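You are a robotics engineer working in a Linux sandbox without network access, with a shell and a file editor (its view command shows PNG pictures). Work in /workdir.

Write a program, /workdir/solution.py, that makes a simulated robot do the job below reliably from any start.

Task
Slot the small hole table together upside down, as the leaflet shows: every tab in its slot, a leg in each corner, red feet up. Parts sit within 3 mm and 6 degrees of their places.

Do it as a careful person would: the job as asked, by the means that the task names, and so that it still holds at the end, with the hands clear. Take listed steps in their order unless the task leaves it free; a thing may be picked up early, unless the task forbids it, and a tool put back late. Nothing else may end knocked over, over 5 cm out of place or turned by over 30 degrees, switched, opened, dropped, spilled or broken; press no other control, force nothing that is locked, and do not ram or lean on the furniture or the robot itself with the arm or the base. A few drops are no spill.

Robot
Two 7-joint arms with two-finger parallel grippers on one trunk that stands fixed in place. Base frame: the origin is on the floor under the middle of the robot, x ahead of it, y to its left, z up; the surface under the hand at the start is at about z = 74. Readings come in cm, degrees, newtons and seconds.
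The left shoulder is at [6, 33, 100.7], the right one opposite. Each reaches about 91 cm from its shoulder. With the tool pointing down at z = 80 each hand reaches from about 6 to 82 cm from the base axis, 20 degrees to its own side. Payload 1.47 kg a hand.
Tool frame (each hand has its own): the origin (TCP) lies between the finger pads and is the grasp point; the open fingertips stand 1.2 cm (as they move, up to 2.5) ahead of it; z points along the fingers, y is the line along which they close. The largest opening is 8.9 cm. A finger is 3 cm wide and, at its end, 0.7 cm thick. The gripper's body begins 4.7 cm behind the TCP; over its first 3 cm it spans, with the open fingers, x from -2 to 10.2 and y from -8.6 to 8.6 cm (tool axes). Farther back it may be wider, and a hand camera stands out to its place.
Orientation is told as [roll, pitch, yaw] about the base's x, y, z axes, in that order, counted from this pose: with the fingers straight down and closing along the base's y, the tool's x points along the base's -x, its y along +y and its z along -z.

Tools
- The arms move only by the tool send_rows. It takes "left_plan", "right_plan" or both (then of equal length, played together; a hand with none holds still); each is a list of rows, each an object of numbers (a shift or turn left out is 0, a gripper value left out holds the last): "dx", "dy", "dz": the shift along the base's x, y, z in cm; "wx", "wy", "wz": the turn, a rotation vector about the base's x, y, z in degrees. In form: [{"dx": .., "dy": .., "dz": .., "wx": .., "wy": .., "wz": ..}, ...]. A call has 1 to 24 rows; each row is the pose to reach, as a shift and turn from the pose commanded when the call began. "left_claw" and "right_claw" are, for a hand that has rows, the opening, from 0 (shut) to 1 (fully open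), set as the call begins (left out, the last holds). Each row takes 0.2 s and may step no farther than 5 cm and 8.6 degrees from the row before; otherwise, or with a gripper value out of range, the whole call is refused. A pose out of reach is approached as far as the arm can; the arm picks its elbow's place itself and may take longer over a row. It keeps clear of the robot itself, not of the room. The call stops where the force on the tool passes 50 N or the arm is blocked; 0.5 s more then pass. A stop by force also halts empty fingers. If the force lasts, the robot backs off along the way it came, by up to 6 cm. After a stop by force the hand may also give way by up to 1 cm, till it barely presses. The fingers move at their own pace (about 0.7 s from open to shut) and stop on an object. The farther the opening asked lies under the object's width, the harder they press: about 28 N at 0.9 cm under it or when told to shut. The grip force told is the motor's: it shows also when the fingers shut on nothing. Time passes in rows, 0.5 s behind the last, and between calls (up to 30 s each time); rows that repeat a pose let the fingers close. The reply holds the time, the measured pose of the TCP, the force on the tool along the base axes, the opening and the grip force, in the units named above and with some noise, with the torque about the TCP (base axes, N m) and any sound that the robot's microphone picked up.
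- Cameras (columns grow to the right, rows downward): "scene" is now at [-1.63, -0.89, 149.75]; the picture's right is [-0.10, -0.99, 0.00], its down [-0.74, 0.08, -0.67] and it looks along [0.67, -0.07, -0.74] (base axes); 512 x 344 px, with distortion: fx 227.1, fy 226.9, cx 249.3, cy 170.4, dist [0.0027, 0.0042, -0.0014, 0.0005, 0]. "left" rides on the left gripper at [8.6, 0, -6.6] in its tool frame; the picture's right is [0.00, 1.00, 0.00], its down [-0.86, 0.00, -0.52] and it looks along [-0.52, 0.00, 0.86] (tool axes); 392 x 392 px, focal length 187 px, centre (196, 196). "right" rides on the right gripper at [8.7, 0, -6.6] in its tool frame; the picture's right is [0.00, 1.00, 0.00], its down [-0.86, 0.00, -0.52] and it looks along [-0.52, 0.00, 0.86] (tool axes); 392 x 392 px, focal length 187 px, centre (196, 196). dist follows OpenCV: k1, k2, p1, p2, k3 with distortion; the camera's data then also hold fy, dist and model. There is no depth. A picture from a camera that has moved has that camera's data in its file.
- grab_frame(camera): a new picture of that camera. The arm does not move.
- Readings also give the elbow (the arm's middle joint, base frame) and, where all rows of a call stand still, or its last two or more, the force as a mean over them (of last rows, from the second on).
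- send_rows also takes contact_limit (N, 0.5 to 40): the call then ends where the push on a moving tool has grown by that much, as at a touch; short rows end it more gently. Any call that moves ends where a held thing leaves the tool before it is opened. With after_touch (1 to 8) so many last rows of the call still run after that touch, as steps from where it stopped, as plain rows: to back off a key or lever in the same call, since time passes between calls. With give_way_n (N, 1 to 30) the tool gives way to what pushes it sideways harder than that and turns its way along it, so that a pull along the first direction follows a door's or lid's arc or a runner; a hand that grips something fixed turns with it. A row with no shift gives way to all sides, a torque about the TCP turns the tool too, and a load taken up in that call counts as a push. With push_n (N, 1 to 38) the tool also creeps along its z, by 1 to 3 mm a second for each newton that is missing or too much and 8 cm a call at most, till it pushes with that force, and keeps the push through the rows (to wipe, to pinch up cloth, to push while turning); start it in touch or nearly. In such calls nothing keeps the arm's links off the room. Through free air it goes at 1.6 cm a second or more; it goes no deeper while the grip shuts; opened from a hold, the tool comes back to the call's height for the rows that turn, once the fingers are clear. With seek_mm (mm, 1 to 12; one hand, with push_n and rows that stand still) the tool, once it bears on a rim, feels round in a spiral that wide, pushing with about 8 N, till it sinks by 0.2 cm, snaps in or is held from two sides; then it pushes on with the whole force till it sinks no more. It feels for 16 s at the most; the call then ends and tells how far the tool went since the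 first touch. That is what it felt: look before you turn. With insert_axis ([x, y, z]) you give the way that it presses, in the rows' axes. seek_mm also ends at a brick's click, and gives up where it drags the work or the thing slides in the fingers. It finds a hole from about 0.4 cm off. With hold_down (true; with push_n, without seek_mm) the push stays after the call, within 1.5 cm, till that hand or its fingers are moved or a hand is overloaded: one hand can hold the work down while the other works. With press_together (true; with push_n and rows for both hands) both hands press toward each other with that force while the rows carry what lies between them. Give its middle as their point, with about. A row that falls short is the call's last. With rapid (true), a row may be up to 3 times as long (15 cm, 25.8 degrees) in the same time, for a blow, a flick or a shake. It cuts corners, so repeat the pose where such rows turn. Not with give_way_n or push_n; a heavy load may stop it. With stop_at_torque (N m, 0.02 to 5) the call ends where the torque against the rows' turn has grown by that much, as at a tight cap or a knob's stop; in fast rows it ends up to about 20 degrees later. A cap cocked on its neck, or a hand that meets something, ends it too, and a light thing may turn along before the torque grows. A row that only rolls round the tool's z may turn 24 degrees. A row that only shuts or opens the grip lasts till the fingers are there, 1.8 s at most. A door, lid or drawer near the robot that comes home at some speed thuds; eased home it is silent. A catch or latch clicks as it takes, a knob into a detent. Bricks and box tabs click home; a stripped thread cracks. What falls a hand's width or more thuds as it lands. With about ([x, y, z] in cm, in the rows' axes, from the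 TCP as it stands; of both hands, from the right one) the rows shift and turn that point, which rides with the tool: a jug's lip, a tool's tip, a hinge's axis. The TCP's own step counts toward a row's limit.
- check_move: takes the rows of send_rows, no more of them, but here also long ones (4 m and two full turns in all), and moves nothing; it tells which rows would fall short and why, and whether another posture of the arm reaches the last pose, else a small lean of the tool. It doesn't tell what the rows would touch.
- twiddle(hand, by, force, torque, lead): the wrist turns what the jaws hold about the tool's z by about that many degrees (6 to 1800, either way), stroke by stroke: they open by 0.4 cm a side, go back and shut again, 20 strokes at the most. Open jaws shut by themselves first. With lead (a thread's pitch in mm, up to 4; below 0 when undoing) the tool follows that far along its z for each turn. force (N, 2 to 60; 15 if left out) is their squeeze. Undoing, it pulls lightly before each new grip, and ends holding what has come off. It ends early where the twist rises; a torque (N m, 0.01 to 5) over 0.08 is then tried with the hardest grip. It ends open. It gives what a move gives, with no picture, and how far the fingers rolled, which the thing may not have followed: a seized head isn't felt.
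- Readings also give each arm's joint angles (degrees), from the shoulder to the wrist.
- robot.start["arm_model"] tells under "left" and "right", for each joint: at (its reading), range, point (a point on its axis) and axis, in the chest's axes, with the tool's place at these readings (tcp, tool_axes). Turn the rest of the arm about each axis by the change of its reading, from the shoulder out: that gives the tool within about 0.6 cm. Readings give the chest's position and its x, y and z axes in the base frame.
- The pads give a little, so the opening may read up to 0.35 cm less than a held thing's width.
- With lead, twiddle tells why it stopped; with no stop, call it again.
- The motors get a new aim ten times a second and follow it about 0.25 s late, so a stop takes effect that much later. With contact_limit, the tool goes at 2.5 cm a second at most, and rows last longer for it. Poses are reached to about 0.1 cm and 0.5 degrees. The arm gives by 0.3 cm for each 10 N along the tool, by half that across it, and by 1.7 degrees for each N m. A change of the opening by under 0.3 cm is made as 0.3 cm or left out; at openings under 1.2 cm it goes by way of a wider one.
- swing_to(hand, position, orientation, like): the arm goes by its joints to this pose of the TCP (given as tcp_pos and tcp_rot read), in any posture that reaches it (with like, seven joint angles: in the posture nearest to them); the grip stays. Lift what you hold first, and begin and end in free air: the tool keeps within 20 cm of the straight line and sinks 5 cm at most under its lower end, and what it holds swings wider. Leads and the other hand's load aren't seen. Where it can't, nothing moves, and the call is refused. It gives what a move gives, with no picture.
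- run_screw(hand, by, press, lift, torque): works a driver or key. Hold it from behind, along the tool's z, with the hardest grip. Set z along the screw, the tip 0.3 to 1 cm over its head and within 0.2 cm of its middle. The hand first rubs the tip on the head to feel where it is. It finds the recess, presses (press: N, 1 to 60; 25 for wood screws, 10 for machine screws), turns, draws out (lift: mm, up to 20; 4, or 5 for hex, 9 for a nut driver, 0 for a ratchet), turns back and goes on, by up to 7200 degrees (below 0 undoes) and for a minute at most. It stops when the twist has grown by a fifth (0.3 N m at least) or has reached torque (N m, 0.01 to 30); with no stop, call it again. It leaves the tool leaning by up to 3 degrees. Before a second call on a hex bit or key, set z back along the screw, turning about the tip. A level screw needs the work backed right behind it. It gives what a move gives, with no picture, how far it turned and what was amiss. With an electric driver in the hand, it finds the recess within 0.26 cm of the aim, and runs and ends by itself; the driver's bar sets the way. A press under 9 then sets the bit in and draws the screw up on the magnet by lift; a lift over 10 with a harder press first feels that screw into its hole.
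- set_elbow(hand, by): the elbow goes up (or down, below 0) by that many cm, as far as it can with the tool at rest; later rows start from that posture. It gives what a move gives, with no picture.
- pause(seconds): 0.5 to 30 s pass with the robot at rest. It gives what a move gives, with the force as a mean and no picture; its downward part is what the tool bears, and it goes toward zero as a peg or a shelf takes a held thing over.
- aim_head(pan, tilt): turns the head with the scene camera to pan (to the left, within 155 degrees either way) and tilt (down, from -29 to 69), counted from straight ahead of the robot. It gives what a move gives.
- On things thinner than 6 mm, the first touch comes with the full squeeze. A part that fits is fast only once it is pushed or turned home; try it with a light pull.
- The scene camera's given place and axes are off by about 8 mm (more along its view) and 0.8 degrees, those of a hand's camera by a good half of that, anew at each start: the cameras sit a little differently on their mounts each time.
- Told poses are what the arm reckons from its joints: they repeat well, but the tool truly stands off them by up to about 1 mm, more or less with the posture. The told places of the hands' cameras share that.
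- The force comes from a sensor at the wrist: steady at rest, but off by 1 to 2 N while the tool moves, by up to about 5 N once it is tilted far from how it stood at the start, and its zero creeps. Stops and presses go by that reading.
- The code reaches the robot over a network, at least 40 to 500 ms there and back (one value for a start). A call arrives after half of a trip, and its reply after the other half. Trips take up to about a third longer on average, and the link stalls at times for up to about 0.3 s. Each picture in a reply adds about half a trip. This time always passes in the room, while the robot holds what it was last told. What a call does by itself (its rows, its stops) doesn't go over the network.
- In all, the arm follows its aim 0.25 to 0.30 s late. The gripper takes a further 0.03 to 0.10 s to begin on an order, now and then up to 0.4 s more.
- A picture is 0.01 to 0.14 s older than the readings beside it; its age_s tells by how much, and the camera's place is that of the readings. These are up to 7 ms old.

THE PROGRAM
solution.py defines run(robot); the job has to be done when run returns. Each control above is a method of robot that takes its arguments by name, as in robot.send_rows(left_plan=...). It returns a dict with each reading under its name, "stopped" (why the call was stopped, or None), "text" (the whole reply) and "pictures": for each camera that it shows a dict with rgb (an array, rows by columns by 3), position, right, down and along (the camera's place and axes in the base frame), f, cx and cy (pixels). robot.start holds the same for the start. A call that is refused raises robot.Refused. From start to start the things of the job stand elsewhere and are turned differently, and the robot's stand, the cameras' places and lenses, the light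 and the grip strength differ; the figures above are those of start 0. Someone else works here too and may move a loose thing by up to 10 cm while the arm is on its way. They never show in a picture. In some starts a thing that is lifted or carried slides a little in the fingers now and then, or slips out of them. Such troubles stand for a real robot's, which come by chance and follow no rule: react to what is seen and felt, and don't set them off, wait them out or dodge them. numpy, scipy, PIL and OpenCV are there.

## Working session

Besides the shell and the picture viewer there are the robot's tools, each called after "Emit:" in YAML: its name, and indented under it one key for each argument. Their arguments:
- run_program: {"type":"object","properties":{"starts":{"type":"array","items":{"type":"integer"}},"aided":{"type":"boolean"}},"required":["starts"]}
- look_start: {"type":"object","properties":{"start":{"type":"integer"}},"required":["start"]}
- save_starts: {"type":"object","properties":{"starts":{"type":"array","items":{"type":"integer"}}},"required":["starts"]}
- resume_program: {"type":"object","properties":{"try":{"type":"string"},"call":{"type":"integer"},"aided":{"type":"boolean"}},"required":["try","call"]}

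Start 0 reads:
clock: 0.0
left_tcp_pos: [46.03, 65.57, 102.97]
left_tcp_rot: [0.0, 0.0, 0.1]
left_contact_force: [0.0, 0.0, 0.0]
left_torque: [0.0, 0.0, 0.0]
left_grip_width: 8.88
left_grip_force: 0.1
left_joint angles: [-26.4, 7.5, -13.7, 97.8, 1.8, 75.0, 139.6]
left_elbow: [13.41, 38.12, 129.11]
right_tcp_pos: [44.52, -24.32, 108.22]
right_tcp_rot: [-0.1, 0.1, 0.1]
right_contact_force: [0.0, 0.0, 0.0]
right_torque: [0.0, 0.0, 0.0]
right_grip_width: 8.88
right_grip_force: 0.1
right_joint angles: [94.8, -42.0, -56.5, 112.2, -34.0, 93.6, -135.9]
right_elbow: [11.8, -50.0, 124.4]
chest position: [0.0, 0.03, 100.72]
chest axes: [[1.0, 0.0004, 0.0], [-0.0004, 1.0, 0.0], [0.0, 0.0, 1.0]]
head pan, tilt: [-5.9, 47.7]
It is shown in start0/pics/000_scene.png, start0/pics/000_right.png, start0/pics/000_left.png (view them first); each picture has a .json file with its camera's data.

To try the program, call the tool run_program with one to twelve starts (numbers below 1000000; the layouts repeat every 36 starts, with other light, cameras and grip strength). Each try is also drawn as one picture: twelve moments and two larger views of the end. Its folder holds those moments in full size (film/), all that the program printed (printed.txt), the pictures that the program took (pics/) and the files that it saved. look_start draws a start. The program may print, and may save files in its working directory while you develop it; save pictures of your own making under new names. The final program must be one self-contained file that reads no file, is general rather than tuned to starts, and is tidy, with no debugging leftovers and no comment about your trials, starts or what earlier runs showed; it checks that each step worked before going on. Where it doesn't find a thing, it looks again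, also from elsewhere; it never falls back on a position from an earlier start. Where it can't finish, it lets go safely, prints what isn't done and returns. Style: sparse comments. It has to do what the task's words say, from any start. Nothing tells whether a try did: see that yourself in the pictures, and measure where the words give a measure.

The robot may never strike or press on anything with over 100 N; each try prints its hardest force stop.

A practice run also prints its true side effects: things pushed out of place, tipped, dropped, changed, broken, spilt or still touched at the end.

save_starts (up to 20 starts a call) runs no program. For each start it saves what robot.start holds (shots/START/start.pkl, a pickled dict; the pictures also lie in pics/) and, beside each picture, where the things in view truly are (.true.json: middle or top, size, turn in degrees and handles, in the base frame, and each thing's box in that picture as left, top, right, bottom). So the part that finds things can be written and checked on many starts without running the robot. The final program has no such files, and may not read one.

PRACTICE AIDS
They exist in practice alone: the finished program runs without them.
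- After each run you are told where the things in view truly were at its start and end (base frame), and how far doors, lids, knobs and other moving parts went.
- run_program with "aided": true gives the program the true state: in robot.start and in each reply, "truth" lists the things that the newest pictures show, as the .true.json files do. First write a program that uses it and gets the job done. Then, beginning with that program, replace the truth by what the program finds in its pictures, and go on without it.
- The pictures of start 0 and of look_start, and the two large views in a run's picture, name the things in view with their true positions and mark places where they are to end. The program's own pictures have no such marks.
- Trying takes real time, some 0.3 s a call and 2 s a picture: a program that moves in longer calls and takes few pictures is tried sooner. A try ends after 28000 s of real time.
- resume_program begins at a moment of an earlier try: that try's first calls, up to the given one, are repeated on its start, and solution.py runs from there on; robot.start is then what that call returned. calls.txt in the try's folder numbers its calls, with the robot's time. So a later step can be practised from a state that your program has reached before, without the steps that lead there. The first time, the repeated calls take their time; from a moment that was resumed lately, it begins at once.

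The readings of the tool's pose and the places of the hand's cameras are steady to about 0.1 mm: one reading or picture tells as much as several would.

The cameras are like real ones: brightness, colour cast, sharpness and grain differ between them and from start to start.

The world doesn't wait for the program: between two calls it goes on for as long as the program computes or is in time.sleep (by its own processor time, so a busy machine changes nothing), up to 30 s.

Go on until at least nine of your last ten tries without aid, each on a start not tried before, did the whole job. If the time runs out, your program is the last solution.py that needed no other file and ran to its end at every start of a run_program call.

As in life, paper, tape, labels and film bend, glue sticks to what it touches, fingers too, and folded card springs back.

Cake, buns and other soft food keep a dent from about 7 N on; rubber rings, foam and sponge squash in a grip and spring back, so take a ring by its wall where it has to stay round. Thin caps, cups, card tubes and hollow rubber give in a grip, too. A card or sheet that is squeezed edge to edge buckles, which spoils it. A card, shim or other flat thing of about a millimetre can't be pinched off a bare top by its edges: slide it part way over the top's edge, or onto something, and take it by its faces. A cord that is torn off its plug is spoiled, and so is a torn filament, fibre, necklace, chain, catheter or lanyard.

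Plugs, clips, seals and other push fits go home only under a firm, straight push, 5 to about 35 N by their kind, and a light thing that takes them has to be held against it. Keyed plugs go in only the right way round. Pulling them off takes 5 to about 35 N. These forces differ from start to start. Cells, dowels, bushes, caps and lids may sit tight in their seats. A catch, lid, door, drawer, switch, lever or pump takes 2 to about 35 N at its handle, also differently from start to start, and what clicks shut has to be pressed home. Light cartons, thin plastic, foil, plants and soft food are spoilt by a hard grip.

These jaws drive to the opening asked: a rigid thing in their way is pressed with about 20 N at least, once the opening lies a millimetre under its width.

```bash
cd /workdir; ls -laR . | head -50; cat start0/pics/*.json; nproc; free -g; python3 -V; pip list 2>/dev/null
```

```text
.:
total 16
drwxr-xr-x  4 agent agent 4096 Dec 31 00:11 .
drwxr-xr-x 22 root  root  4096 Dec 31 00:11 ..
drwxr-xr-x  2 agent agent 4096 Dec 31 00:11 pics
drwxr-xr-x  3 agent agent 4096 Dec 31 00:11 start0

./pics:
total 8
drwxr-xr-x 2 agent agent 4096 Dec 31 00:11 .
drwxr-xr-x 4 agent agent 4096 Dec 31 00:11 ..

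./start0:
total 12
drwxr-xr-x 3 agent agent 4096 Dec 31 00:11 .
drwxr-xr-x 4 agent agent 4096 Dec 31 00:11 ..
drwxr-xr-x 2 agent agent 4096 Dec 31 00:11 pics

./start0/pics:
total 720
drwxr-xr-x 2 agent agent   4096 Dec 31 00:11 .
drwxr-xr-x 3 agent agent   4096 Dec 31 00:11 ..
-rw-r--r-- 1 agent agent    194 Jan  1  1970 000_left.json
-rw-r--r-- 1 agent agent 220854 Jan  1  1970 000_left.png
-rw-r--r-- 1 agent agent    196 Jan  1  1970 000_right.json
-rw-r--r-- 1 agent agent 235557 Jan  1  1970 000_right.png
-rw-r--r-- 1 agent agent    274 Jan  1  1970 000_scene.json
-rw-r--r-- 1 agent agent 256096 Jan  1  1970 000_scene.png
{"position": [37.32, 65.59, 109.63], "right": [-0.0009, 1.0, -0.0029], "down": [0.8562, 0.0024, 0.5167], "along": [0.5167, -0.002, -0.8562], "f": 187.2, "cx": 196.0, "cy": 196.0, "age_s": 0.039}{"position": [35.93, -24.25, 114.86], "right": [-0.0019, 1.0, -0.0031], "down": [0.8568, 0.0033, 0.5157], "along": [0.5157, -0.0017, -0.8568], "f": 187.2, "cx": 196.0, "cy": 196.0, "age_s": 0.034}{"position": [-1.63, -0.89, 149.75], "right": [-0.1024, -0.9947, 0.0], "down": [-0.736, 0.0757, -0.6727], "along": [0.6692, -0.0689, -0.7399], "f": 227.1, "cx": 249.3, "cy": 170.4, "fy": 226.9, "dist": [0.0027, 0.0042, -0.0014, 0.0005, 0], "model": "radial", "age_s": 0.025}2
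               total        used        free      shared  buff/cache   available
Mem:               3           0           3           0           0           3
Swap:              0           0           0
Python 3.13.15
```

View /workdir/start0/pics/000_scene.png

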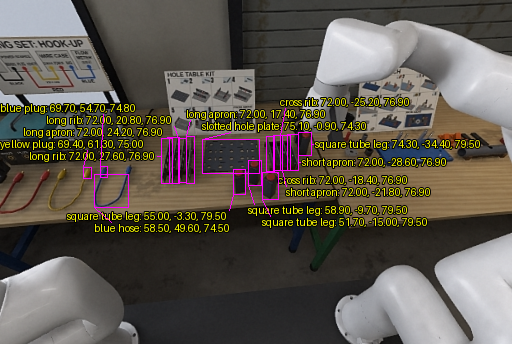

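View /workdir/start0/pics/000_right.png

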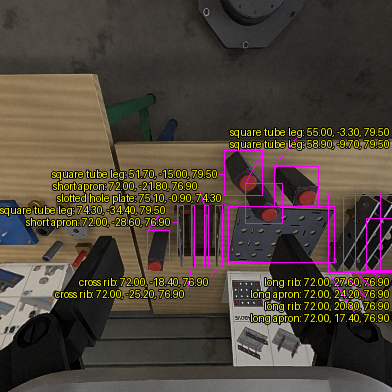

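View /workdir/start0/pics/000_left.png

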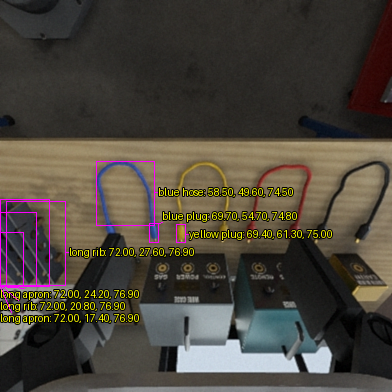

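Emit:
save_starts:
  starts: [0,1,2,3,4,5,6,7,8,9,10,11,12,13,14,15,16,17,18,19]

```text
shots/0: start.pkl, pics/000_scene.true.json, pics/000_right.true.json, pics/000_left.true.json
shots/1: start.pkl, pics/000_scene.true.json, pics/000_right.true.json, pics/000_left.true.json
shots/2: start.pkl, pics/000_scene.true.json, pics/000_right.true.json, pics/000_left.true.json
shots/3: start.pkl, pics/000_scene.true.json, pics/000_right.true.json, pics/000_left.true.json
shots/4: start.pkl, pics/000_scene.true.json, pics/000_right.true.json, pics/000_left.true.json
shots/5: start.pkl, pics/000_scene.true.json, pics/000_right.true.json, pics/000_left.true.json
shots/6: start.pkl, pics/000_scene.true.json, pics/000_right.true.json, pics/000_left.true.json
shots/7: start.pkl, pics/000_scene.true.json, pics/000_right.true.json, pics/000_left.true.json
shots/8: start.pkl, pics/000_scene.true.json, pics/000_right.true.json, pics/000_left.true.json
shots/9: start.pkl, pics/000_scene.true.json, pics/000_right.true.json, pics/000_left.true.json
shots/10: start.pkl, pics/000_scene.true.json, pics/000_right.true.json, pics/000_left.true.json
shots/11: start.pkl, pics/000_scene.true.json, pics/000_right.true.json, pics/000_left.true.json
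shots/12: start.pkl, pics/000_scene.true.json, pics/000_right.true.json, pics/000_left.true.json
shots/13: start.pkl, pics/000_scene.true.json, pics/000_right.true.json, pics/000_left.true.json
shots/14: start.pkl, pics/000_scene.true.json, pics/000_right.true.json, pics/000_left.true.json
shots/15: start.pkl, pics/000_scene.true.json, pics/000_right.true.json, pics/000_left.true.json
shots/16: start.pkl, pics/000_scene.true.json, pics/000_right.true.json, pics/000_left.true.json
shots/17: start.pkl, pics/000_scene.true.json, pics/000_right.true.json, pics/000_left.true.json
shots/18: start.pkl, pics/000_scene.true.json, pics/000_right.true.json, pics/000_left.true.json
shots/19: start.pkl, pics/000_scene.true.json, pics/000_right.true.json, pics/000_left.true.json
```

Emit:
save_starts:
  starts: [20,21,22,23,24,25,26,27,28,29,30,31,32,33,34,35]

```text
shots/20: start.pkl, pics/000_scene.true.json, pics/000_right.true.json, pics/000_left.true.json
shots/21: start.pkl, pics/000_scene.true.json, pics/000_right.true.json, pics/000_left.true.json
shots/22: start.pkl, pics/000_scene.true.json, pics/000_right.true.json, pics/000_left.true.json
shots/23: start.pkl, pics/000_scene.true.json, pics/000_right.true.json, pics/000_left.true.json
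shots/24: start.pkl, pics/000_scene.true.json, pics/000_right.true.json, pics/000_left.true.json
shots/25: start.pkl, pics/000_scene.true.json, pics/000_right.true.json, pics/000_left.true.json
shots/26: start.pkl, pics/000_scene.true.json, pics/000_right.true.json, pics/000_left.true.json
shots/27: start.pkl, pics/000_scene.true.json, pics/000_right.true.json, pics/000_left.true.json
shots/28: start.pkl, pics/000_scene.true.json, pics/000_right.true.json, pics/000_left.true.json
shots/29: start.pkl, pics/000_scene.true.json, pics/000_right.true.json, pics/000_left.true.json
shots/30: start.pkl, pics/000_scene.true.json, pics/000_right.true.json, pics/000_left.true.json
shots/31: start.pkl, pics/000_scene.true.json, pics/000_right.true.json, pics/000_left.true.json
shots/32: start.pkl, pics/000_scene.true.json, pics/000_right.true.json, pics/000_left.true.json
shots/33: start.pkl, pics/000_scene.true.json, pics/000_right.true.json, pics/000_left.true.json
shots/34: start.pkl, pics/000_scene.true.json, pics/000_right.true.json, pics/000_left.true.json
shots/35: start.pkl, pics/000_scene.true.json, pics/000_right.true.json, pics/000_left.true.json
```

Emit:
look_start:
  start: 1

```text
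clock: 0.0
left_tcp_pos: [44.09, 14.09, 105.22]
left_tcp_rot: [0.0, 0.0, 0.0]
left_contact_force: [0.0, 0.0, 0.0]
left_torque: [0.0, 0.0, 0.0]
left_grip_width: 8.88
left_grip_force: 0.1
left_joint angles: [45.0, -11.0, -16.8, 114.1, -3.3, 76.5, -150.8]
left_elbow: [6.61, 34.51, 130.4]
right_tcp_pos: [39.75, -23.71, 108.01]
right_tcp_rot: [0.0, -0.1, 0.1]
right_contact_force: [0.0, 0.0, 0.0]
right_torque: [0.0, 0.0, 0.0]
right_grip_width: 8.88
right_grip_force: 0.0
right_joint angles: [76.6, -38.8, -42.8, 121.0, -25.2, 89.4, -139.0]
right_elbow: [5.9, -48.7, 126.01]
chest position: [0.01, -0.01, 100.68]
chest axes: [[1.0, 0.0004, 0.0], [-0.0004, 1.0, 0.0], [0.0, 0.0, 1.0]]
head pan, tilt: [-6.0, 51.7]
pictures: runs/003_start1/pics/000_scene.png, runs/003_start1/pics/000_right.png, runs/003_start1/pics/000_left.png
```

```bash
cd /workdir; ls shots/0 shots/0/pics; cat shots/0/pics/000_scene.true.json; python3 -c "
import pickle
d=pickle.load(open('shots/0/start.pkl','rb'))
for k,v in d.items():
    if k!='pictures': print(k,':',v)
for k,v in d['pictures'].items(): print(k,{a:(b if a!='rgb' else b.shape) for a,b in v.items()})
"; python3 -c "
import numpy,scipy,cv2,PIL;print(numpy.__version__,scipy.__version__,cv2.__version__,PIL.__version__)
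import matplotlib"; which gcc g++ cc
```

```text
shots/0:
pics
start.pkl

shots/0/pics:
000_left.json
000_left.png
000_left.true.json
000_right.json
000_right.png
000_right.true.json
000_scene.json
000_scene.png
000_scene.true.json
{"time_s": 0.0, "things": [{"name": "slotted hole plate", "centre": [75.1, -0.9, 74.3], "size": [25.6, 20.6, 0.6], "yaw": -93.0, "tilt": 0, "foot_top_z": [74.0, 74.6], "box": [202, 139, 259, 173]}, {"name": "long rib", "centre": [72.0, 27.6, 76.9], "size": [23.5, 0.4, 5.0], "yaw": 0.0, "tilt": 0, "foot_top_z": [74.4, 79.4], "box": [161, 138, 172, 183]}, {"name": "long apron", "centre": [72.0, 24.2, 76.9], "size": [24.4, 0.4, 5.0], "yaw": 0.0, "tilt": 0, "foot_top_z": [74.4, 79.4], "box": [169, 137, 179, 183]}, {"name": "long rib", "centre": [72.0, 20.8, 76.9], "size": [23.5, 0.4, 5.0], "yaw": 0.0, "tilt": 0, "foot_top_z": [74.4, 79.4], "box": [178, 138, 186, 182]}, {"name": "long apron", "centre": [72.0, 17.4, 76.9], "size": [24.4, 0.4, 5.0], "yaw": 0.0, "tilt": 0, "foot_top_z": [74.4, 79.4], "box": [186, 136, 194, 183]}, {"name": "cross rib", "centre": [72.0, -18.4, 76.9], "size": [18.5, 0.4, 5.0], "yaw": 0.0, "tilt": 0, "foot_top_z": [74.4, 79.4], "box": [266, 136, 274, 171]}, {"name": "short apron", "centre": [72.0, -21.8, 76.9], "size": [18.5, 0.4, 5.0], "yaw": 0.0, "tilt": 0, "foot_top_z": [74.4, 79.4], "box": [273, 135, 282, 170]}, {"name": "cross rib", "centre": [72.0, -25.2, 76.9], "size": [18.5, 0.4, 5.0], "yaw": 0.0, "tilt": 0, "foot_top_z": [74.4, 79.4], "box": [280, 135, 290, 170]}, {"name": "short apron", "centre": [72.0, -28.6, 76.9], "size": [18.5, 0.4, 5.0], "yaw": 0.0, "tilt": 0, "foot_top_z": [74.4, 79.4], "box": [287, 134, 298, 170]}, {"name": "square tube leg", "centre": [58.9, -9.7, 79.5], "size": [4.0, 4.0, 11.0], "yaw":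 -29.0, "tilt": 0, "foot_top_z": [74.0, 85.0], "box": [248, 160, 261, 185]}, {"name": "square tube leg", "centre": [74.3, -34.4, 79.5], "size": [4.0, 4.0, 11.0], "yaw": -100.0, "tilt": 0, "foot_top_z": [74.0, 85.0], "box": [298, 132, 311, 155]}, {"name": "square tube leg", "centre": [55.0, -3.3, 79.5], "size": [4.0, 4.0, 11.0], "yaw": 96.0, "tilt": 0, "foot_top_z": [74.0, 85.0], "box": [233, 169, 245, 194]}, {"name": "square tube leg", "centre": [51.7, -15.0, 79.5], "size": [4.0, 4.0, 11.0], "yaw": 135.0, "tilt": 0, "foot_top_z": [74.0, 85.0], "box": [262, 172, 278, 199]}, {"name": "blue hose", "centre": [58.5, 49.6, 74.5], "corners": [[52.4, 52.5, 74.3], [53.9, 45.6, 74.3], [66.9, 44.3, 74.8], [66.9, 54.7, 74.8]], "top_z": 74.9, "box": [94, 174, 128, 207]}, {"name": "yellow plug", "centre": [69.4, 61.3, 75.0], "size": [1.9, 1.9, 5.3], "yaw": -90.0, "tilt": 90, "foot_top_z": [74.0, 75.9], "box": [83, 167, 91, 178]}, {"name": "blue plug", "centre": [69.7, 54.7, 74.8], "size": [1.7, 1.7, 5.8], "yaw": -90.0, "tilt": 90, "foot_top_z": [74.0, 75.7], "box": [100, 166, 107, 177]}]}stopped : None
text : clock: 0.0
left_tcp_pos: [46.03, 65.57, 102.97]
left_tcp_rot: [0.0, 0.0, 0.1]
left_contact_force: [0.0, 0.0, 0.0]
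left_torque: [0.0, 0.0, 0.0]
left_grip_width: 8.88
left_grip_force: 0.1
left_joint angles: [-26.4, 7.5, -13.7, 97.8, 1.8, 75.0, 139.6]
left_elbow: [13.41, 38.12, 129.11]
right_tcp_pos: [44.52, -24.32, 108.22]
right_tcp_rot: [-0.1, 0.1, 0.1]
right_contact_force: [0.0, 0.0, 0.0]
right_torque: [0.0, 0.0, 0.0]
right_grip_width: 8.88
right_grip_force: 0.1
right_joint angles: [94.8, -42.0, -56.5, 112.2, -34.0, 93.6, -135.9]
right_elbow: [11.8, -50.0, 124.4]
chest position: [0.0, 0.03, 100.72]
chest axes: [[1.0, 0.0004, 0.0], [-0.0004, 1.0, 0.0], [0.0, 0.0, 1.0]]
head pan, tilt: [-5.9, 47.7]
clock : 0.0
left_tcp_pos : [46.03, 65.57, 102.97]
left_tcp_rot : [0.0, 0.0, 0.1]
left_contact_force : [0.0, 0.0, 0.0]
left_torque : [0.0, 0.0, 0.0]
left_grip_width : 8.88
left_grip_force : 0.1
left_joint angles : [-26.4, 7.5, -13.7, 97.8, 1.8, 75.0, 139.6]
left_elbow : [13.41, 38.12, 129.11]
right_tcp_pos : [44.52, -24.32, 108.22]
right_tcp_rot : [-0.1, 0.1, 0.1]
right_contact_force : [0.0, 0.0, 0.0]
right_torque : [0.0, 0.0, 0.0]
right_grip_width : 8.88
right_grip_force : 0.1
right_joint angles : [94.8, -42.0, -56.5, 112.2, -34.0, 93.6, -135.9]
right_elbow : [11.8, -50.0, 124.4]
chest position : [0.0, 0.03, 100.72]
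chest axes : [[1.0, 0.0004, 0.0], [-0.0004, 1.0, 0.0], [0.0, 0.0, 1.0]]
head pan, tilt : [-5.9, 47.7]
arm_model : {'left': {'at': [-26.37, 7.52, -13.7, 97.76, 1.84, 74.97, 139.6], 'range': [[-175.0, 175.0], [-116.0, 118.0], [-175.0, 175.0], [-3.0, 181.0], [-175.0, 175.0], [-95.0, 178.0], [-175.0, 175.0]], 'point': [[6.0, 33.0, 0.0], [6.0, 33.0, 0.0], [9.44, 34.7, 29.05], [13.41, 38.06, 28.38], [40.28, 60.63, 26.96], [40.28, 60.63, 26.96], [46.06, 65.56, 17.26]], 'axis': [[0.0, 0.0, -1.0], [-0.4442, 0.8959, 0.0], [-0.1172, -0.0581, -0.9914], [-0.642, 0.7661, 0.031], [-0.735, -0.6264, 0.2598], [-0.6487, 0.7611, 0.0], [0.0004, 0.0004, 1.0]], 'slides': [False, False, False, False, False, False, False], 'tcp': [46.05, 65.55, 2.28], 'tool_axes': [[-1.0, -0.0007, 0.0004], [-0.0007, 1.0, -0.0004], [-0.0004, -0.0004, -1.0]]}, 'right': {'at': [94.78, -41.99, -56.49, 112.23, -33.97, 93.56, -135.95], 'range': [[-175.0, 175.0], [-116.0, 118.0], [-175.0, 175.0], [-3.0, 181.0], [-175.0, 175.0], [-95.0, 178.0], [-175.0, 175.0]], 'point': [[6.0, -33.0, 0.0], [6.0, -33.0, 0.0], [7.63, -52.53, 21.78], [11.82, -50.02, 23.72], [39.09, -29.6, 32.21], [39.09, -29.6, 32.21], [44.53, -24.31, 22.5]], 'axis': [[0.0, 0.0, 1.0], [-0.9965, -0.0833, 0.0], [0.0558, -0.6667, 0.7432], [-0.6018, 0.5715, 0.5578], [0.7164, 0.6951, 0.0607], [-0.6964, 0.7177, 0.0], [-0.001, -0.0009, -1.0]], 'slides': [False, False, False, False, False, False, False], 'tcp': [44.52, -24.33, 7.52], 'tool_axes': [[-1.0, -0.0015, 0.001], [-0.0015, 1.0, -0.0009], [-0.001, -0.0009, -1.0]]}}
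scene {'position': array([ -1.63,  -0.89, 149.75]), 'right': array([-0.1024, -0.9947,  0.    ]), 'down': array([-0.736 ,  0.0757, -0.6727]), 'along': array([ 0.6692, -0.0689, -0.7399]), 'f': 227.1, 'cx': 249.3, 'cy': 170.4, 'fy': 226.9, 'dist': array([ 0.0027,  0.0042, -0.0014,  0.0005,  0.    ]), 'model': 'radial', 'age_s': 0.025, 'rgb': (344, 512, 3)}
right {'position': array([ 35.93, -24.25, 114.86]), 'right': array([-0.0019,  1.    , -0.0031]), 'down': array([0.8568, 0.0033, 0.5157]), 'along': array([ 0.5157, -0.0017, -0.8568]), 'f': 187.2, 'cx': 196.0, 'cy': 196.0, 'age_s': 0.034, 'rgb': (392, 392, 3)}
left {'position': array([ 37.32,  65.59, 109.63]), 'right': array([-9.0e-04,  1.0e+00, -2.9e-03]), 'down': array([0.8562, 0.0024, 0.5167]), 'along': array([ 0.5167, -0.002 , -0.8562]), 'f': 187.2, 'cx': 196.0, 'cy': 196.0, 'age_s': 0.039, 'rgb': (392, 392, 3)}
2.3.5 1.16.1 4.12.0 12.3.0Traceback (most recent call last):
  File "<string>", line 3, in <module>
    import matplotlib
ModuleNotFoundError: No module named 'matplotlib'
which: no gcc in (/usr/local/sbin:/usr/local/bin:/usr/sbin:/usr/bin:/sbin:/bin)
which: no g++ in (/usr/local/sbin:/usr/local/bin:/usr/sbin:/usr/bin:/sbin:/bin)
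which: no cc in (/usr/local/sbin:/usr/local/bin:/usr/sbin:/usr/bin:/sbin:/bin)
```

View /workdir/runs/003_start1/pics/000_scene.png

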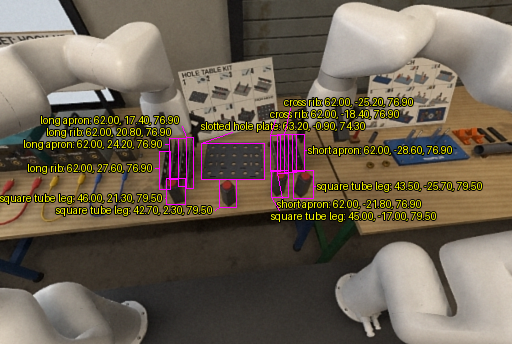

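```bash
cd /workdir; cat > tab.py <<'E'
import json,pickle,glob
for s in range(36):
    th={}
    for c in ['scene','left','right']:
        for t in json.load(open(f'shots/{s}/pics/000_{c}.true.json'))['things']:
            th[(t['name'],tuple(t['centre']))]=t
    d=pickle.load(open(f'shots/{s}/start.pkl','rb'))
    print('---',s,d['left_tcp_pos'],d['right_tcp_pos'],d['text'].split('\n')[-1], d['pictures']['scene']['position'],d['pictures']['scene']['f'],d['pictures']['left']['f'],d['pictures']['right']['f'])
    out=[]
    for (n,c),t in th.items():
        if any(k in n for k in ['rib','apron','leg','hole plate']):
            out.append(f"{''.join(w[0] for w in n.split())}{list(c)}{t['yaw']:.0f}"+(f"{t['size']}" if 'plate' in n else ''))
    print('  ',' '.join(out).replace(', ',','))
E
python3 tab.py
```

```text
--- 0 [46.03, 65.57, 102.97] [44.52, -24.32, 108.22] head pan, tilt: [-5.9, 47.7] [ -1.63  -0.89 149.75] 227.1 187.2 187.2
   shp[75.1,-0.9,74.3]-93[25.6,20.6,0.6] lr[72.0,27.6,76.9]0 la[72.0,24.2,76.9]0 lr[72.0,20.8,76.9]0 la[72.0,17.4,76.9]0 cr[72.0,-18.4,76.9]0 sa[72.0,-21.8,76.9]0 cr[72.0,-25.2,76.9]0 sa[72.0,-28.6,76.9]0 stl[58.9,-9.7,79.5]-29 stl[74.3,-34.4,79.5]-100 stl[55.0,-3.3,79.5]96 stl[51.7,-15.0,79.5]135
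--- 1 [44.09, 14.09, 105.22] [39.75, -23.71, 108.01] head pan, tilt: [-6.0, 51.7] [ -2.05  -0.86 149.17] 225.7 187.2 187.2
   shp[63.2,-0.9,74.3]-97[25.6,20.6,0.6] lr[62.0,27.6,76.9]0 la[62.0,24.2,76.9]0 lr[62.0,20.8,76.9]0 la[62.0,17.4,76.9]0 cr[62.0,-18.4,76.9]0 sa[62.0,-21.8,76.9]0 cr[62.0,-25.2,76.9]0 sa[62.0,-28.6,76.9]0 stl[43.5,-25.7,79.5]-148 stl[45.0,-17.0,79.5]-159 stl[46.0,21.3,79.5]-173 stl[42.7,2.3,79.5]-144
--- 2 [48.91, 21.51, 98.53] [40.78, -21.96, 102.72] head pan, tilt: [-11.2, 53.4] [ -2.36  -1.55 148.92] 243.2 187.2 187.2
   shp[54.7,6.8,74.3]-91[25.6,20.6,0.6] lr[57.0,32.6,76.9]0 la[57.0,29.2,76.9]0 lr[57.0,25.8,76.9]0 la[57.0,22.4,76.9]0 cr[57.0,-13.4,76.9]0 sa[57.0,-16.8,76.9]0 cr[57.0,-20.2,76.9]0 sa[57.0,-23.6,76.9]0 stl[71.4,-32.5,79.5]-6 stl[38.3,-8.7,79.5]50 stl[39.4,23.1,79.5]-42 stl[38.0,3.9,79.5]-76
--- 3 [44.26, 13.41, 101.91] [40.53, -22.24, 108.14] head pan, tilt: [-2.7, 51.6] [ -2.01  -0.38 149.18] 220.8 187.2 187.2
   shp[61.8,2.0,74.3]-178[25.6,20.6,0.6] lr[62.0,32.6,76.9]0 la[62.0,29.2,76.9]0 lr[62.0,25.8,76.9]0 la[62.0,22.4,76.9]0 cr[62.0,-13.4,76.9]0 sa[62.0,-16.8,76.9]0 cr[62.0,-20.2,76.9]0 sa[62.0,-23.6,76.9]0 stl[59.9,-29.2,79.5]135 stl[41.7,-29.6,79.5]104 stl[47.3,-13.4,79.5]7 stl[43.9,-22.8,79.5]7
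--- 4 [46.14, 26.62, 99.88] [50.87, -10.17, 100.34] head pan, tilt: [15.9, 41.6] [ -1.38   2.5  150.7 ] 219.8 187.2 187.2
   shp[71.6,12.0,74.3]-86[25.6,20.6,0.6] lr[72.0,37.6,76.9]0 la[72.0,34.2,76.9]0 lr[72.0,30.8,76.9]0 la[72.0,27.4,76.9]0 cr[72.0,-8.4,76.9]0 sa[72.0,-11.8,76.9]0 cr[72.0,-15.2,76.9]0 sa[72.0,-18.6,76.9]0 stl[54.2,-2.9,79.5]-100 stl[55.2,-12.5,79.5]61 stl[56.2,15.7,79.5]-167 stl[53.9,6.3,79.5]-101
--- 5 [43.32, 16.29, 105.93] [42.18, -19.21, 103.0] head pan, tilt: [0.6, 50.8] [-1.910e+00  8.000e-02  1.493e+02] 218.1 187.2 187.2
   shp[58.2,4.4,74.3]-100[25.6,20.6,0.6] lr[62.0,32.6,76.9]0 la[62.0,29.2,76.9]0 lr[62.0,25.8,76.9]0 la[62.0,22.4,76.9]0 cr[62.0,-13.4,76.9]0 sa[62.0,-16.8,76.9]0 cr[62.0,-20.2,76.9]0 sa[62.0,-23.6,76.9]0 stl[54.4,-29.9,79.5]66 stl[64.3,-29.0,79.5]61 stl[44.1,26.4,79.5]51 stl[48.9,-14.5,79.5]-178
--- 6 [38.52, 7.17, 107.61] [43.5, -33.04, 100.1] head pan, tilt: [-6.4, 50.9] [ -1.98  -0.93 149.28] 228.1 187.2 187.2
   shp[62.8,-3.5,74.3]-92[25.6,20.6,0.6] lr[62.0,22.6,76.9]0 la[62.0,19.2,76.9]0 lr[62.0,15.8,76.9]0 la[62.0,12.4,76.9]0 cr[62.0,-23.4,76.9]0 sa[62.0,-26.8,76.9]0 cr[62.0,-30.2,76.9]0 sa[62.0,-33.6,76.9]0 stl[47.2,-16.1,79.5]24 stl[67.5,-42.3,79.5]167 stl[45.1,-5.9,79.5]95 stl[46.4,-26.5,79.5]-157
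--- 7 [44.93, 10.99, 103.27] [43.62, -24.58, 102.89] head pan, tilt: [-3.5, 52.6] [ -2.13  -0.49 149.04] 230.2 187.2 187.2
   shp[59.1,0.8,74.3]104[25.6,20.6,0.6] lr[62.0,27.6,76.9]0 la[62.0,24.2,76.9]0 lr[62.0,20.8,76.9]0 la[62.0,17.4,76.9]0 cr[62.0,-18.4,76.9]0 sa[62.0,-21.8,76.9]0 cr[62.0,-25.2,76.9]0 sa[62.0,-28.6,76.9]0 stl[48.0,-18.7,79.5]7 stl[43.1,-31.2,79.5]-48 stl[42.5,14.8,79.5]-92 stl[41.4,-12.1,79.5]-50
--- 8 [52.3, 8.84, 103.4] [46.99, -25.29, 102.25] head pan, tilt: [-3.1, 48.4] [ -1.68  -0.47 149.64] 199.2 187.2 187.2
   shp[65.7,0.1,74.3]-7[25.6,20.6,0.6] lr[67.0,27.6,76.9]0 la[67.0,24.2,76.9]0 lr[67.0,20.8,76.9]0 la[67.0,17.4,76.9]0 cr[67.0,-18.4,76.9]0 sa[67.0,-21.8,76.9]0 cr[67.0,-25.2,76.9]0 sa[67.0,-28.6,76.9]0 stl[80.8,-34.7,79.5]-110 stl[53.6,-21.7,79.5]172 stl[48.1,22.0,79.5]141 stl[52.5,-36.0,79.5]-109
--- 9 [31.17, 64.16, 107.54] [38.84, -55.94, 107.69] head pan, tilt: [12.9, 52.4] [ -2.3    1.8  149.06] 242.7 187.2 187.2
   shp[73.1,14.0,74.3]-91[25.6,20.6,0.6] lr[72.0,42.6,76.9]0 la[72.0,39.2,76.9]0 lr[72.0,35.8,76.9]0 la[72.0,32.4,76.9]0 cr[72.0,-3.4,76.9]0 sa[72.0,-6.8,76.9]0 cr[72.0,-10.2,76.9]0 sa[72.0,-13.6,76.9]0 stl[65.0,-20.9,79.5]-142 stl[87.1,-17.4,79.5]161 stl[56.7,-0.9,79.5]23 stl[57.4,22.7,79.5]136
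--- 10 [43.68, 15.34, 105.52] [44.17, -67.76, 101.68] head pan, tilt: [2.0, 50.9] [ -1.92   0.29 149.28] 230.2 187.2 187.2
   shp[67.9,2.2,74.3]-90[25.6,20.6,0.6] lr[67.0,32.6,76.9]0 la[67.0,29.2,76.9]0 lr[67.0,25.8,76.9]0 la[67.0,22.4,76.9]0 cr[67.0,-13.4,76.9]0 sa[67.0,-16.8,76.9]0 cr[67.0,-20.2,76.9]0 sa[67.0,-23.6,76.9]0 stl[48.7,-10.7,79.5]165 stl[63.8,-31.4,79.5]-97 stl[53.1,10.1,79.5]6 stl[52.2,1.5,79.5]103
--- 11 [42.23, 18.87, 106.34] [58.05, -29.73, 100.17] head pan, tilt: [-0.4, 54.7] [-2.3500e+00 -6.0000e-02  1.4875e+02] 266.0 187.2 187.2
   shp[47.6,9.5,74.3]-177[25.6,20.6,0.6] lr[57.0,32.6,76.9]0 la[57.0,29.2,76.9]0 lr[57.0,25.8,76.9]0 la[57.0,22.4,76.9]0 cr[57.0,-13.4,76.9]0 sa[57.0,-16.8,76.9]0 cr[57.0,-20.2,76.9]0 sa[57.0,-23.6,76.9]0 stl[60.6,-6.4,79.5]-85 stl[52.3,-29.5,79.5]-122 stl[41.0,34.5,79.5]-144 stl[39.2,-21.4,79.5]-17
--- 12 [44.57, 22.33, 100.44] [42.0, -19.49, 103.22] head pan, tilt: [-2.3, 51.5] [ -2.    -0.33 149.18] 226.7 187.2 187.2
   shp[65.1,2.5,74.3]-92[25.6,20.6,0.6] lr[62.0,32.6,76.9]0 la[62.0,29.2,76.9]0 lr[62.0,25.8,76.9]0 la[62.0,22.4,76.9]0 cr[62.0,-13.4,76.9]0 sa[62.0,-16.8,76.9]0 cr[62.0,-20.2,76.9]0 sa[62.0,-23.6,76.9]0 stl[45.2,-13.6,79.5]123 stl[59.0,-30.0,79.5]106 stl[49.7,4.8,79.5]76 stl[44.9,-2.3,79.5]-29
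--- 13 [43.97, 14.46, 101.75] [42.03, -19.4, 104.57] head pan, tilt: [-1.1, 49.8] [ -1.81  -0.15 149.43] 226.3 187.2 187.2
   shp[63.6,5.4,74.3]96[25.6,20.6,0.6] lr[62.0,32.6,76.9]0 la[62.0,29.2,76.9]0 lr[62.0,25.8,76.9]0 la[62.0,22.4,76.9]0 cr[62.0,-13.4,76.9]0 sa[62.0,-16.8,76.9]0 cr[62.0,-20.2,76.9]0 sa[62.0,-23.6,76.9]0 stl[76.8,-30.0,79.5]-6 stl[46.4,-28.1,79.5]6 stl[45.0,13.8,79.5]-105 stl[46.0,-7.0,79.5]121
--- 14 [46.38, 26.52, 98.33] [42.45, -18.47, 102.45] head pan, tilt: [6.2, 51.6] [ -2.04   0.89 149.19] 226.7 187.2 187.2
   shp[62.2,2.9,74.3]-84[25.6,20.6,0.6] lr[62.0,32.6,76.9]0 la[62.0,29.2,76.9]0 lr[62.0,25.8,76.9]0 la[62.0,22.4,76.9]0 cr[62.0,-13.4,76.9]0 sa[62.0,-16.8,76.9]0 cr[62.0,-20.2,76.9]0 sa[62.0,-23.6,76.9]0 stl[45.7,-27.8,79.5]-80 stl[61.6,-29.4,79.5]65 stl[45.6,29.7,79.5]-7 stl[44.5,19.7,79.5]-74
--- 15 [44.89, 32.08, 98.32] [46.16, -2.99, 101.12] head pan, tilt: [11.4, 52.4] [ -2.25   1.6  149.06] 198.9 187.2 187.2
   shp[58.8,16.7,74.3]-94[25.6,20.6,0.6] lr[57.0,42.6,76.9]0 la[57.0,39.2,76.9]0 lr[57.0,35.8,76.9]0 la[57.0,32.4,76.9]0 cr[57.0,-3.4,76.9]0 sa[57.0,-6.8,76.9]0 cr[57.0,-10.2,76.9]0 sa[57.0,-13.6,76.9]0 stl[41.6,6.6,79.5]-33 stl[39.6,-5.0,79.5]-32 stl[39.4,29.8,79.5]174 stl[43.2,15.4,79.5]-37
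--- 16 [42.24, 18.91, 108.26] [44.35, -13.04, 101.9] head pan, tilt: [5.3, 49.2] [ -1.78   0.78 149.52] 231.4 187.2 187.2
   shp[68.8,13.3,74.3]-81[25.6,20.6,0.6] lr[67.0,42.6,76.9]0 la[67.0,39.2,76.9]0 lr[67.0,35.8,76.9]0 la[67.0,32.4,76.9]0 cr[67.0,-3.4,76.9]0 sa[67.0,-6.8,76.9]0 cr[67.0,-10.2,76.9]0 sa[67.0,-13.6,76.9]0 stl[51.2,-16.8,79.5]-66 stl[60.5,-20.4,79.5]-101 stl[48.3,17.4,79.5]98 stl[48.5,-6.0,79.5]85
--- 17 [34.59, 61.03, 100.58] [44.68, -67.22, 98.63] head pan, tilt: [-2.6, 53.1] [ -2.17  -0.37 148.97] 257.7 187.2 187.2
   shp[67.8,10.7,74.3]-1[25.6,20.6,0.6] lr[67.0,37.6,76.9]0 la[67.0,34.2,76.9]0 lr[67.0,30.8,76.9]0 la[67.0,27.4,76.9]0 cr[67.0,-8.4,76.9]0 sa[67.0,-11.8,76.9]0 cr[67.0,-15.2,76.9]0 sa[67.0,-18.6,76.9]0 stl[90.3,-21.5,79.5]-76 stl[64.0,-24.7,79.5]-50 stl[50.6,-16.6,79.5]-81 stl[50.3,-8.4,79.5]-142
--- 18 [42.54, 18.2, 104.14] [40.12, -23.01, 108.07] head pan, tilt: [2.3, 53.9] [ -2.26   0.32 148.86] 263.9 187.2 187.2
   shp[57.3,3.6,74.3]107[25.6,20.6,0.6] lr[57.0,32.6,76.9]0 la[57.0,29.2,76.9]0 lr[57.0,25.8,76.9]0 la[57.0,22.4,76.9]0 cr[57.0,-13.4,76.9]0 sa[57.0,-16.8,76.9]0 cr[57.0,-20.2,76.9]0 sa[57.0,-23.6,76.9]0 stl[52.2,-30.9,79.5]61 stl[73.4,-34.2,79.5]-43 stl[38.5,6.5,79.5]-89 stl[39.4,-15.8,79.5]175
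--- 19 [30.02, 65.06, 102.38] [39.63, -54.73, 105.92] head pan, tilt: [17.2, 43.0] [ -1.55   2.67 150.48] 219.9 187.2 187.2
   shp[73.4,12.1,74.3]-92[25.6,20.6,0.6] lr[72.0,42.6,76.9]0 la[72.0,39.2,76.9]0 lr[72.0,35.8,76.9]0 la[72.0,32.4,76.9]0 cr[72.0,-3.4,76.9]0 sa[72.0,-6.8,76.9]0 cr[72.0,-10.2,76.9]0 sa[72.0,-13.6,76.9]0 stl[55.8,-11.1,79.5]-116 stl[72.0,-21.0,79.5]-92 stl[53.7,19.3,79.5]73 stl[55.1,30.1,79.5]-146
--- 20 [47.46, 25.97, 101.12] [42.8, -17.8, 106.66] head pan, tilt: [-2.2, 41.2] [ -1.    -0.35 150.77] 200.8 187.2 187.2
   shp[64.5,10.4,74.3]-84[25.6,20.6,0.6] lr[62.0,37.6,76.9]0 la[62.0,34.2,76.9]0 lr[62.0,30.8,76.9]0 la[62.0,27.4,76.9]0 cr[62.0,-8.4,76.9]0 sa[62.0,-11.8,76.9]0 cr[62.0,-15.2,76.9]0 sa[62.0,-18.6,76.9]0 stl[53.8,-25.9,79.5]129 stl[71.4,-25.9,79.5]109 stl[46.9,13.2,79.5]104 stl[41.4,6.0,79.5]92
--- 21 [43.78, 30.6, 99.53] [45.09, -10.41, 99.43] head pan, tilt: [4.0, 50.9] [ -1.95   0.57 149.28] 221.9 187.2 187.2
   shp[64.1,12.9,74.3]-99[25.6,20.6,0.6] lr[62.0,42.6,76.9]0 la[62.0,39.2,76.9]0 lr[62.0,35.8,76.9]0 la[62.0,32.4,76.9]0 cr[62.0,-3.4,76.9]0 sa[62.0,-6.8,76.9]0 cr[62.0,-10.2,76.9]0 sa[62.0,-13.6,76.9]0 stl[50.0,-21.3,79.5]57 stl[76.9,-18.6,79.5]-64 stl[42.1,23.1,79.5]-150 stl[47.3,10.7,79.5]-147
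--- 22 [46.99, 64.38, 101.99] [32.53, -63.02, 102.83] head pan, tilt: [-15.5, 49.8] [ -2.11  -2.24 149.44] 258.0 187.2 187.2
   shp[71.9,-1.7,74.3]-77[25.6,20.6,0.6] lr[72.0,27.6,76.9]0 la[72.0,24.2,76.9]0 lr[72.0,20.8,76.9]0 la[72.0,17.4,76.9]0 cr[72.0,-18.4,76.9]0 sa[72.0,-21.8,76.9]0 cr[72.0,-25.2,76.9]0 sa[72.0,-28.6,76.9]0 stl[54.1,-31.5,79.5]158 stl[57.6,-24.5,79.5]170 stl[54.9,8.3,79.5]107 stl[54.6,-2.5,79.5]164
--- 23 [43.58, 30.88, 105.27] [44.47, -12.85, 105.45] head pan, tilt: [3.7, 52.0] [ -2.06   0.52 149.12] 202.5 187.2 187.2
   shp[61.8,11.1,74.3]8[25.6,20.6,0.6] lr[62.0,42.6,76.9]0 la[62.0,39.2,76.9]0 lr[62.0,35.8,76.9]0 la[62.0,32.4,76.9]0 cr[62.0,-3.4,76.9]0 sa[62.0,-6.8,76.9]0 cr[62.0,-10.2,76.9]0 sa[62.0,-13.6,76.9]0 stl[50.8,-17.9,79.5]109 stl[59.0,-22.6,79.5]-18 stl[43.0,-0.5,79.5]-131 stl[43.7,27.5,79.5]-17
--- 24 [42.76, 17.74, 105.01] [42.64, -17.91, 102.03] head pan, tilt: [-3.8, 49.9] [ -1.84  -0.55 149.42] 228.4 187.2 187.2
   shp[62.9,5.5,74.3]-84[25.6,20.6,0.6] lr[62.0,32.6,76.9]0 la[62.0,29.2,76.9]0 lr[62.0,25.8,76.9]0 la[62.0,22.4,76.9]0 cr[62.0,-13.4,76.9]0 sa[62.0,-16.8,76.9]0 cr[62.0,-20.2,76.9]0 sa[62.0,-23.6,76.9]0 stl[47.8,-26.8,79.5]74 stl[69.1,-29.8,79.5]134 stl[41.5,-12.8,79.5]107 stl[44.9,-1.4,79.5]-13
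--- 25 [49.01, 17.53, 97.95] [30.8, -64.43, 105.26] head pan, tilt: [0.6, 51.3] [-1.9600e+00  8.0000e-02  1.4923e+02] 229.7 187.2 187.2
   shp[67.0,2.0,74.3]-174[25.6,20.6,0.6] lr[67.0,27.6,76.9]0 la[67.0,24.2,76.9]0 lr[67.0,20.8,76.9]0 la[67.0,17.4,76.9]0 cr[67.0,-18.4,76.9]0 sa[67.0,-21.8,76.9]0 cr[67.0,-25.2,76.9]0 sa[67.0,-28.6,76.9]0 stl[51.5,-28.0,79.5]-156 stl[79.8,-34.4,79.5]-178 stl[45.7,14.2,79.5]150 stl[71.1,-35.2,79.5]19
--- 26 [41.19, 21.09, 106.87] [41.4, -20.74, 104.88] head pan, tilt: [-5.9, 49.8] [ -1.85  -0.87 149.44] 215.4 187.2 187.2
   shp[67.3,6.2,74.3]-85[25.6,20.6,0.6] lr[67.0,32.6,76.9]0 la[67.0,29.2,76.9]0 lr[67.0,25.8,76.9]0 la[67.0,22.4,76.9]0 cr[67.0,-13.4,76.9]0 sa[67.0,-16.8,76.9]0 cr[67.0,-20.2,76.9]0 sa[67.0,-23.6,76.9]0 stl[51.7,-9.8,79.5]164 stl[59.5,-31.8,79.5]-22 stl[49.2,6.5,79.5]-49 stl[49.6,-20.7,79.5]-59
--- 27 [46.11, 20.6, 108.33] [44.43, -13.0, 101.03] head pan, tilt: [4.3, 52.3] [ -2.1    0.61 149.08] 242.2 187.2 187.2
   shp[58.8,8.5,74.3]-85[25.6,20.6,0.6] lr[57.0,37.6,76.9]0 la[57.0,34.2,76.9]0 lr[57.0,30.8,76.9]0 la[57.0,27.4,76.9]0 cr[57.0,-8.4,76.9]0 sa[57.0,-11.8,76.9]0 cr[57.0,-15.2,76.9]0 sa[57.0,-18.6,76.9]0 stl[43.1,-5.9,79.5]100 stl[80.3,-24.1,79.5]-13 stl[42.8,16.8,79.5]-145 stl[56.4,-24.2,79.5]124
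--- 28 [35.04, 60.59, 101.54] [35.61, -59.98, 102.49] head pan, tilt: [7.1, 45.8] [ -1.47   1.09 150.03] 214.4 187.2 187.2
   shp[65.8,7.2,74.3]-94[25.6,20.6,0.6] lr[67.0,37.6,76.9]0 la[67.0,34.2,76.9]0 lr[67.0,30.8,76.9]0 la[67.0,27.4,76.9]0 cr[67.0,-8.4,76.9]0 sa[67.0,-11.8,76.9]0 cr[67.0,-15.2,76.9]0 sa[67.0,-18.6,76.9]0 stl[53.2,-10.8,79.5]-94 stl[67.9,-26.9,79.5]-171 stl[49.0,16.2,79.5]-95 stl[52.6,-18.8,79.5]-1
--- 29 [41.88, 19.62, 106.93] [42.91, -17.33, 102.84] head pan, tilt: [-0.4, 51.2] [-1.9500e+00 -6.0000e-02  1.4924e+02] 249.1 187.2 187.2
   shp[61.8,11.8,74.3]-9[25.6,20.6,0.6] lr[62.0,37.6,76.9]0 la[62.0,34.2,76.9]0 lr[62.0,30.8,76.9]0 la[62.0,27.4,76.9]0 cr[62.0,-8.4,76.9]0 sa[62.0,-11.8,76.9]0 cr[62.0,-15.2,76.9]0 sa[62.0,-18.6,76.9]0 stl[51.0,-27.3,79.5]-109 stl[77.3,-25.7,79.5]-68 stl[42.8,15.3,79.5]-138 stl[40.2,-3.7,79.5]148
--- 30 [45.38, 30.32, 103.05] [43.25, -16.45, 99.35] head pan, tilt: [0.1, 53.2] [-2.1800e+00  2.0000e-02  1.4895e+02] 214.8 187.2 187.2
   shp[57.9,9.0,74.3]0[25.6,20.6,0.6] lr[57.0,37.6,76.9]0 la[57.0,34.2,76.9]0 lr[57.0,30.8,76.9]0 la[57.0,27.4,76.9]0 cr[57.0,-8.4,76.9]0 sa[57.0,-11.8,76.9]0 cr[57.0,-15.2,76.9]0 sa[57.0,-18.6,76.9]0 stl[40.0,-11.1,79.5]-61 stl[62.3,-24.2,79.5]-86 stl[39.3,-3.0,79.5]-120 stl[38.8,11.7,79.5]-87
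--- 31 [35.37, 60.17, 105.36] [35.17, -60.38, 100.84] head pan, tilt: [-3.9, 49.3] [ -1.77  -0.58 149.51] 219.3 187.2 187.2
   shp[70.2,5.7,74.3]-88[25.6,20.6,0.6] lr[72.0,32.6,76.9]0 la[72.0,29.2,76.9]0 lr[72.0,25.8,76.9]0 la[72.0,22.4,76.9]0 cr[72.0,-13.4,76.9]0 sa[72.0,-16.8,76.9]0 cr[72.0,-20.2,76.9]0 sa[72.0,-23.6,76.9]0 stl[70.6,-30.0,79.5]-92 stl[93.3,-24.5,79.5]-70 stl[53.0,23.3,79.5]61 stl[52.7,7.6,79.5]-89
--- 32 [55.76, 20.9, 97.52] [42.14, -27.38, 101.34] head pan, tilt: [-21.4, 51.9] [ -2.59  -2.98 149.15] 221.7 187.2 187.2
   shp[67.1,-6.3,74.3]80[25.6,20.6,0.6] lr[67.0,22.6,76.9]0 la[67.0,19.2,76.9]0 lr[67.0,15.8,76.9]0 la[67.0,12.4,76.9]0 cr[67.0,-23.4,76.9]0 sa[67.0,-26.8,76.9]0 cr[67.0,-30.2,76.9]0 sa[67.0,-33.6,76.9]0 stl[81.1,-35.2,79.5]4 stl[49.8,-35.6,79.5]120 stl[54.0,-27.1,79.5]-2 stl[49.1,3.7,79.5]170
--- 33 [48.76, 61.95, 104.28] [37.05, -27.7, 108.27] head pan, tilt: [-4.6, 48.1] [ -1.66  -0.69 149.7 ] 206.7 187.2 187.2
   shp[72.3,-7.3,74.3]-80[25.6,20.6,0.6] lr[72.0,22.6,76.9]0 la[72.0,19.2,76.9]0 lr[72.0,15.8,76.9]0 la[72.0,12.4,76.9]0 cr[72.0,-23.4,76.9]0 sa[72.0,-26.8,76.9]0 cr[72.0,-30.2,76.9]0 sa[72.0,-33.6,76.9]0 stl[66.0,-40.6,79.5]-18 stl[91.2,-34.8,79.5]-127 stl[54.6,-29.1,79.5]-37 stl[52.9,2.5,79.5]55
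--- 34 [47.5, 24.47, 97.65] [51.45, -20.39, 98.18] head pan, tilt: [7.7, 52.4] [ -2.16   1.08 149.06] 206.2 187.2 187.2
   shp[65.9,5.7,74.3]-101[25.6,20.6,0.6] lr[67.0,32.6,76.9]0 la[67.0,29.2,76.9]0 lr[67.0,25.8,76.9]0 la[67.0,22.4,76.9]0 cr[67.0,-13.4,76.9]0 sa[67.0,-16.8,76.9]0 cr[67.0,-20.2,76.9]0 sa[67.0,-23.6,76.9]0 stl[51.6,-23.1,79.5]109 stl[78.6,-29.7,79.5]20 stl[49.2,-16.0,79.5]74 stl[48.7,-3.0,79.5]-77
--- 35 [45.65, 30.31, 104.58] [47.8, -63.26, 99.65] head pan, tilt: [10.2, 50.0] [ -1.96   1.48 149.4 ] 213.4 187.2 187.2
   shp[69.1,11.7,74.3]-84[25.6,20.6,0.6] lr[67.0,37.6,76.9]0 la[67.0,34.2,76.9]0 lr[67.0,30.8,76.9]0 la[67.0,27.4,76.9]0 cr[67.0,-8.4,76.9]0 sa[67.0,-11.8,76.9]0 cr[67.0,-15.2,76.9]0 sa[67.0,-18.6,76.9]0 stl[52.2,-4.5,79.5]83 stl[51.9,-12.3,79.5]22 stl[47.9,17.7,79.5]78 stl[48.1,8.0,79.5]167
```

```bash
cd /workdir; mkdir -p v; cat > up.py <<'E'
import sys,cv2
p=sys.argv[1]; s=float(sys.argv[2]); im=cv2.imread(p)
if len(sys.argv)>4:
    x0,y0,x1,y1=map(int,sys.argv[4:8]); im=im[y0:y1,x0:x1]
cv2.imwrite(sys.argv[3],cv2.resize(im,None,fx=s,fy=s,interpolation=cv2.INTER_CUBIC))
E
python3 up.py shots/11/pics/000_scene.png 3 v/a.png;python3 up.py shots/2/pics/000_left.png 3 v/b.png;python3 up.py shots/2/pics/000_right.png 3 v/c.png
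```

```text
(no output)
```

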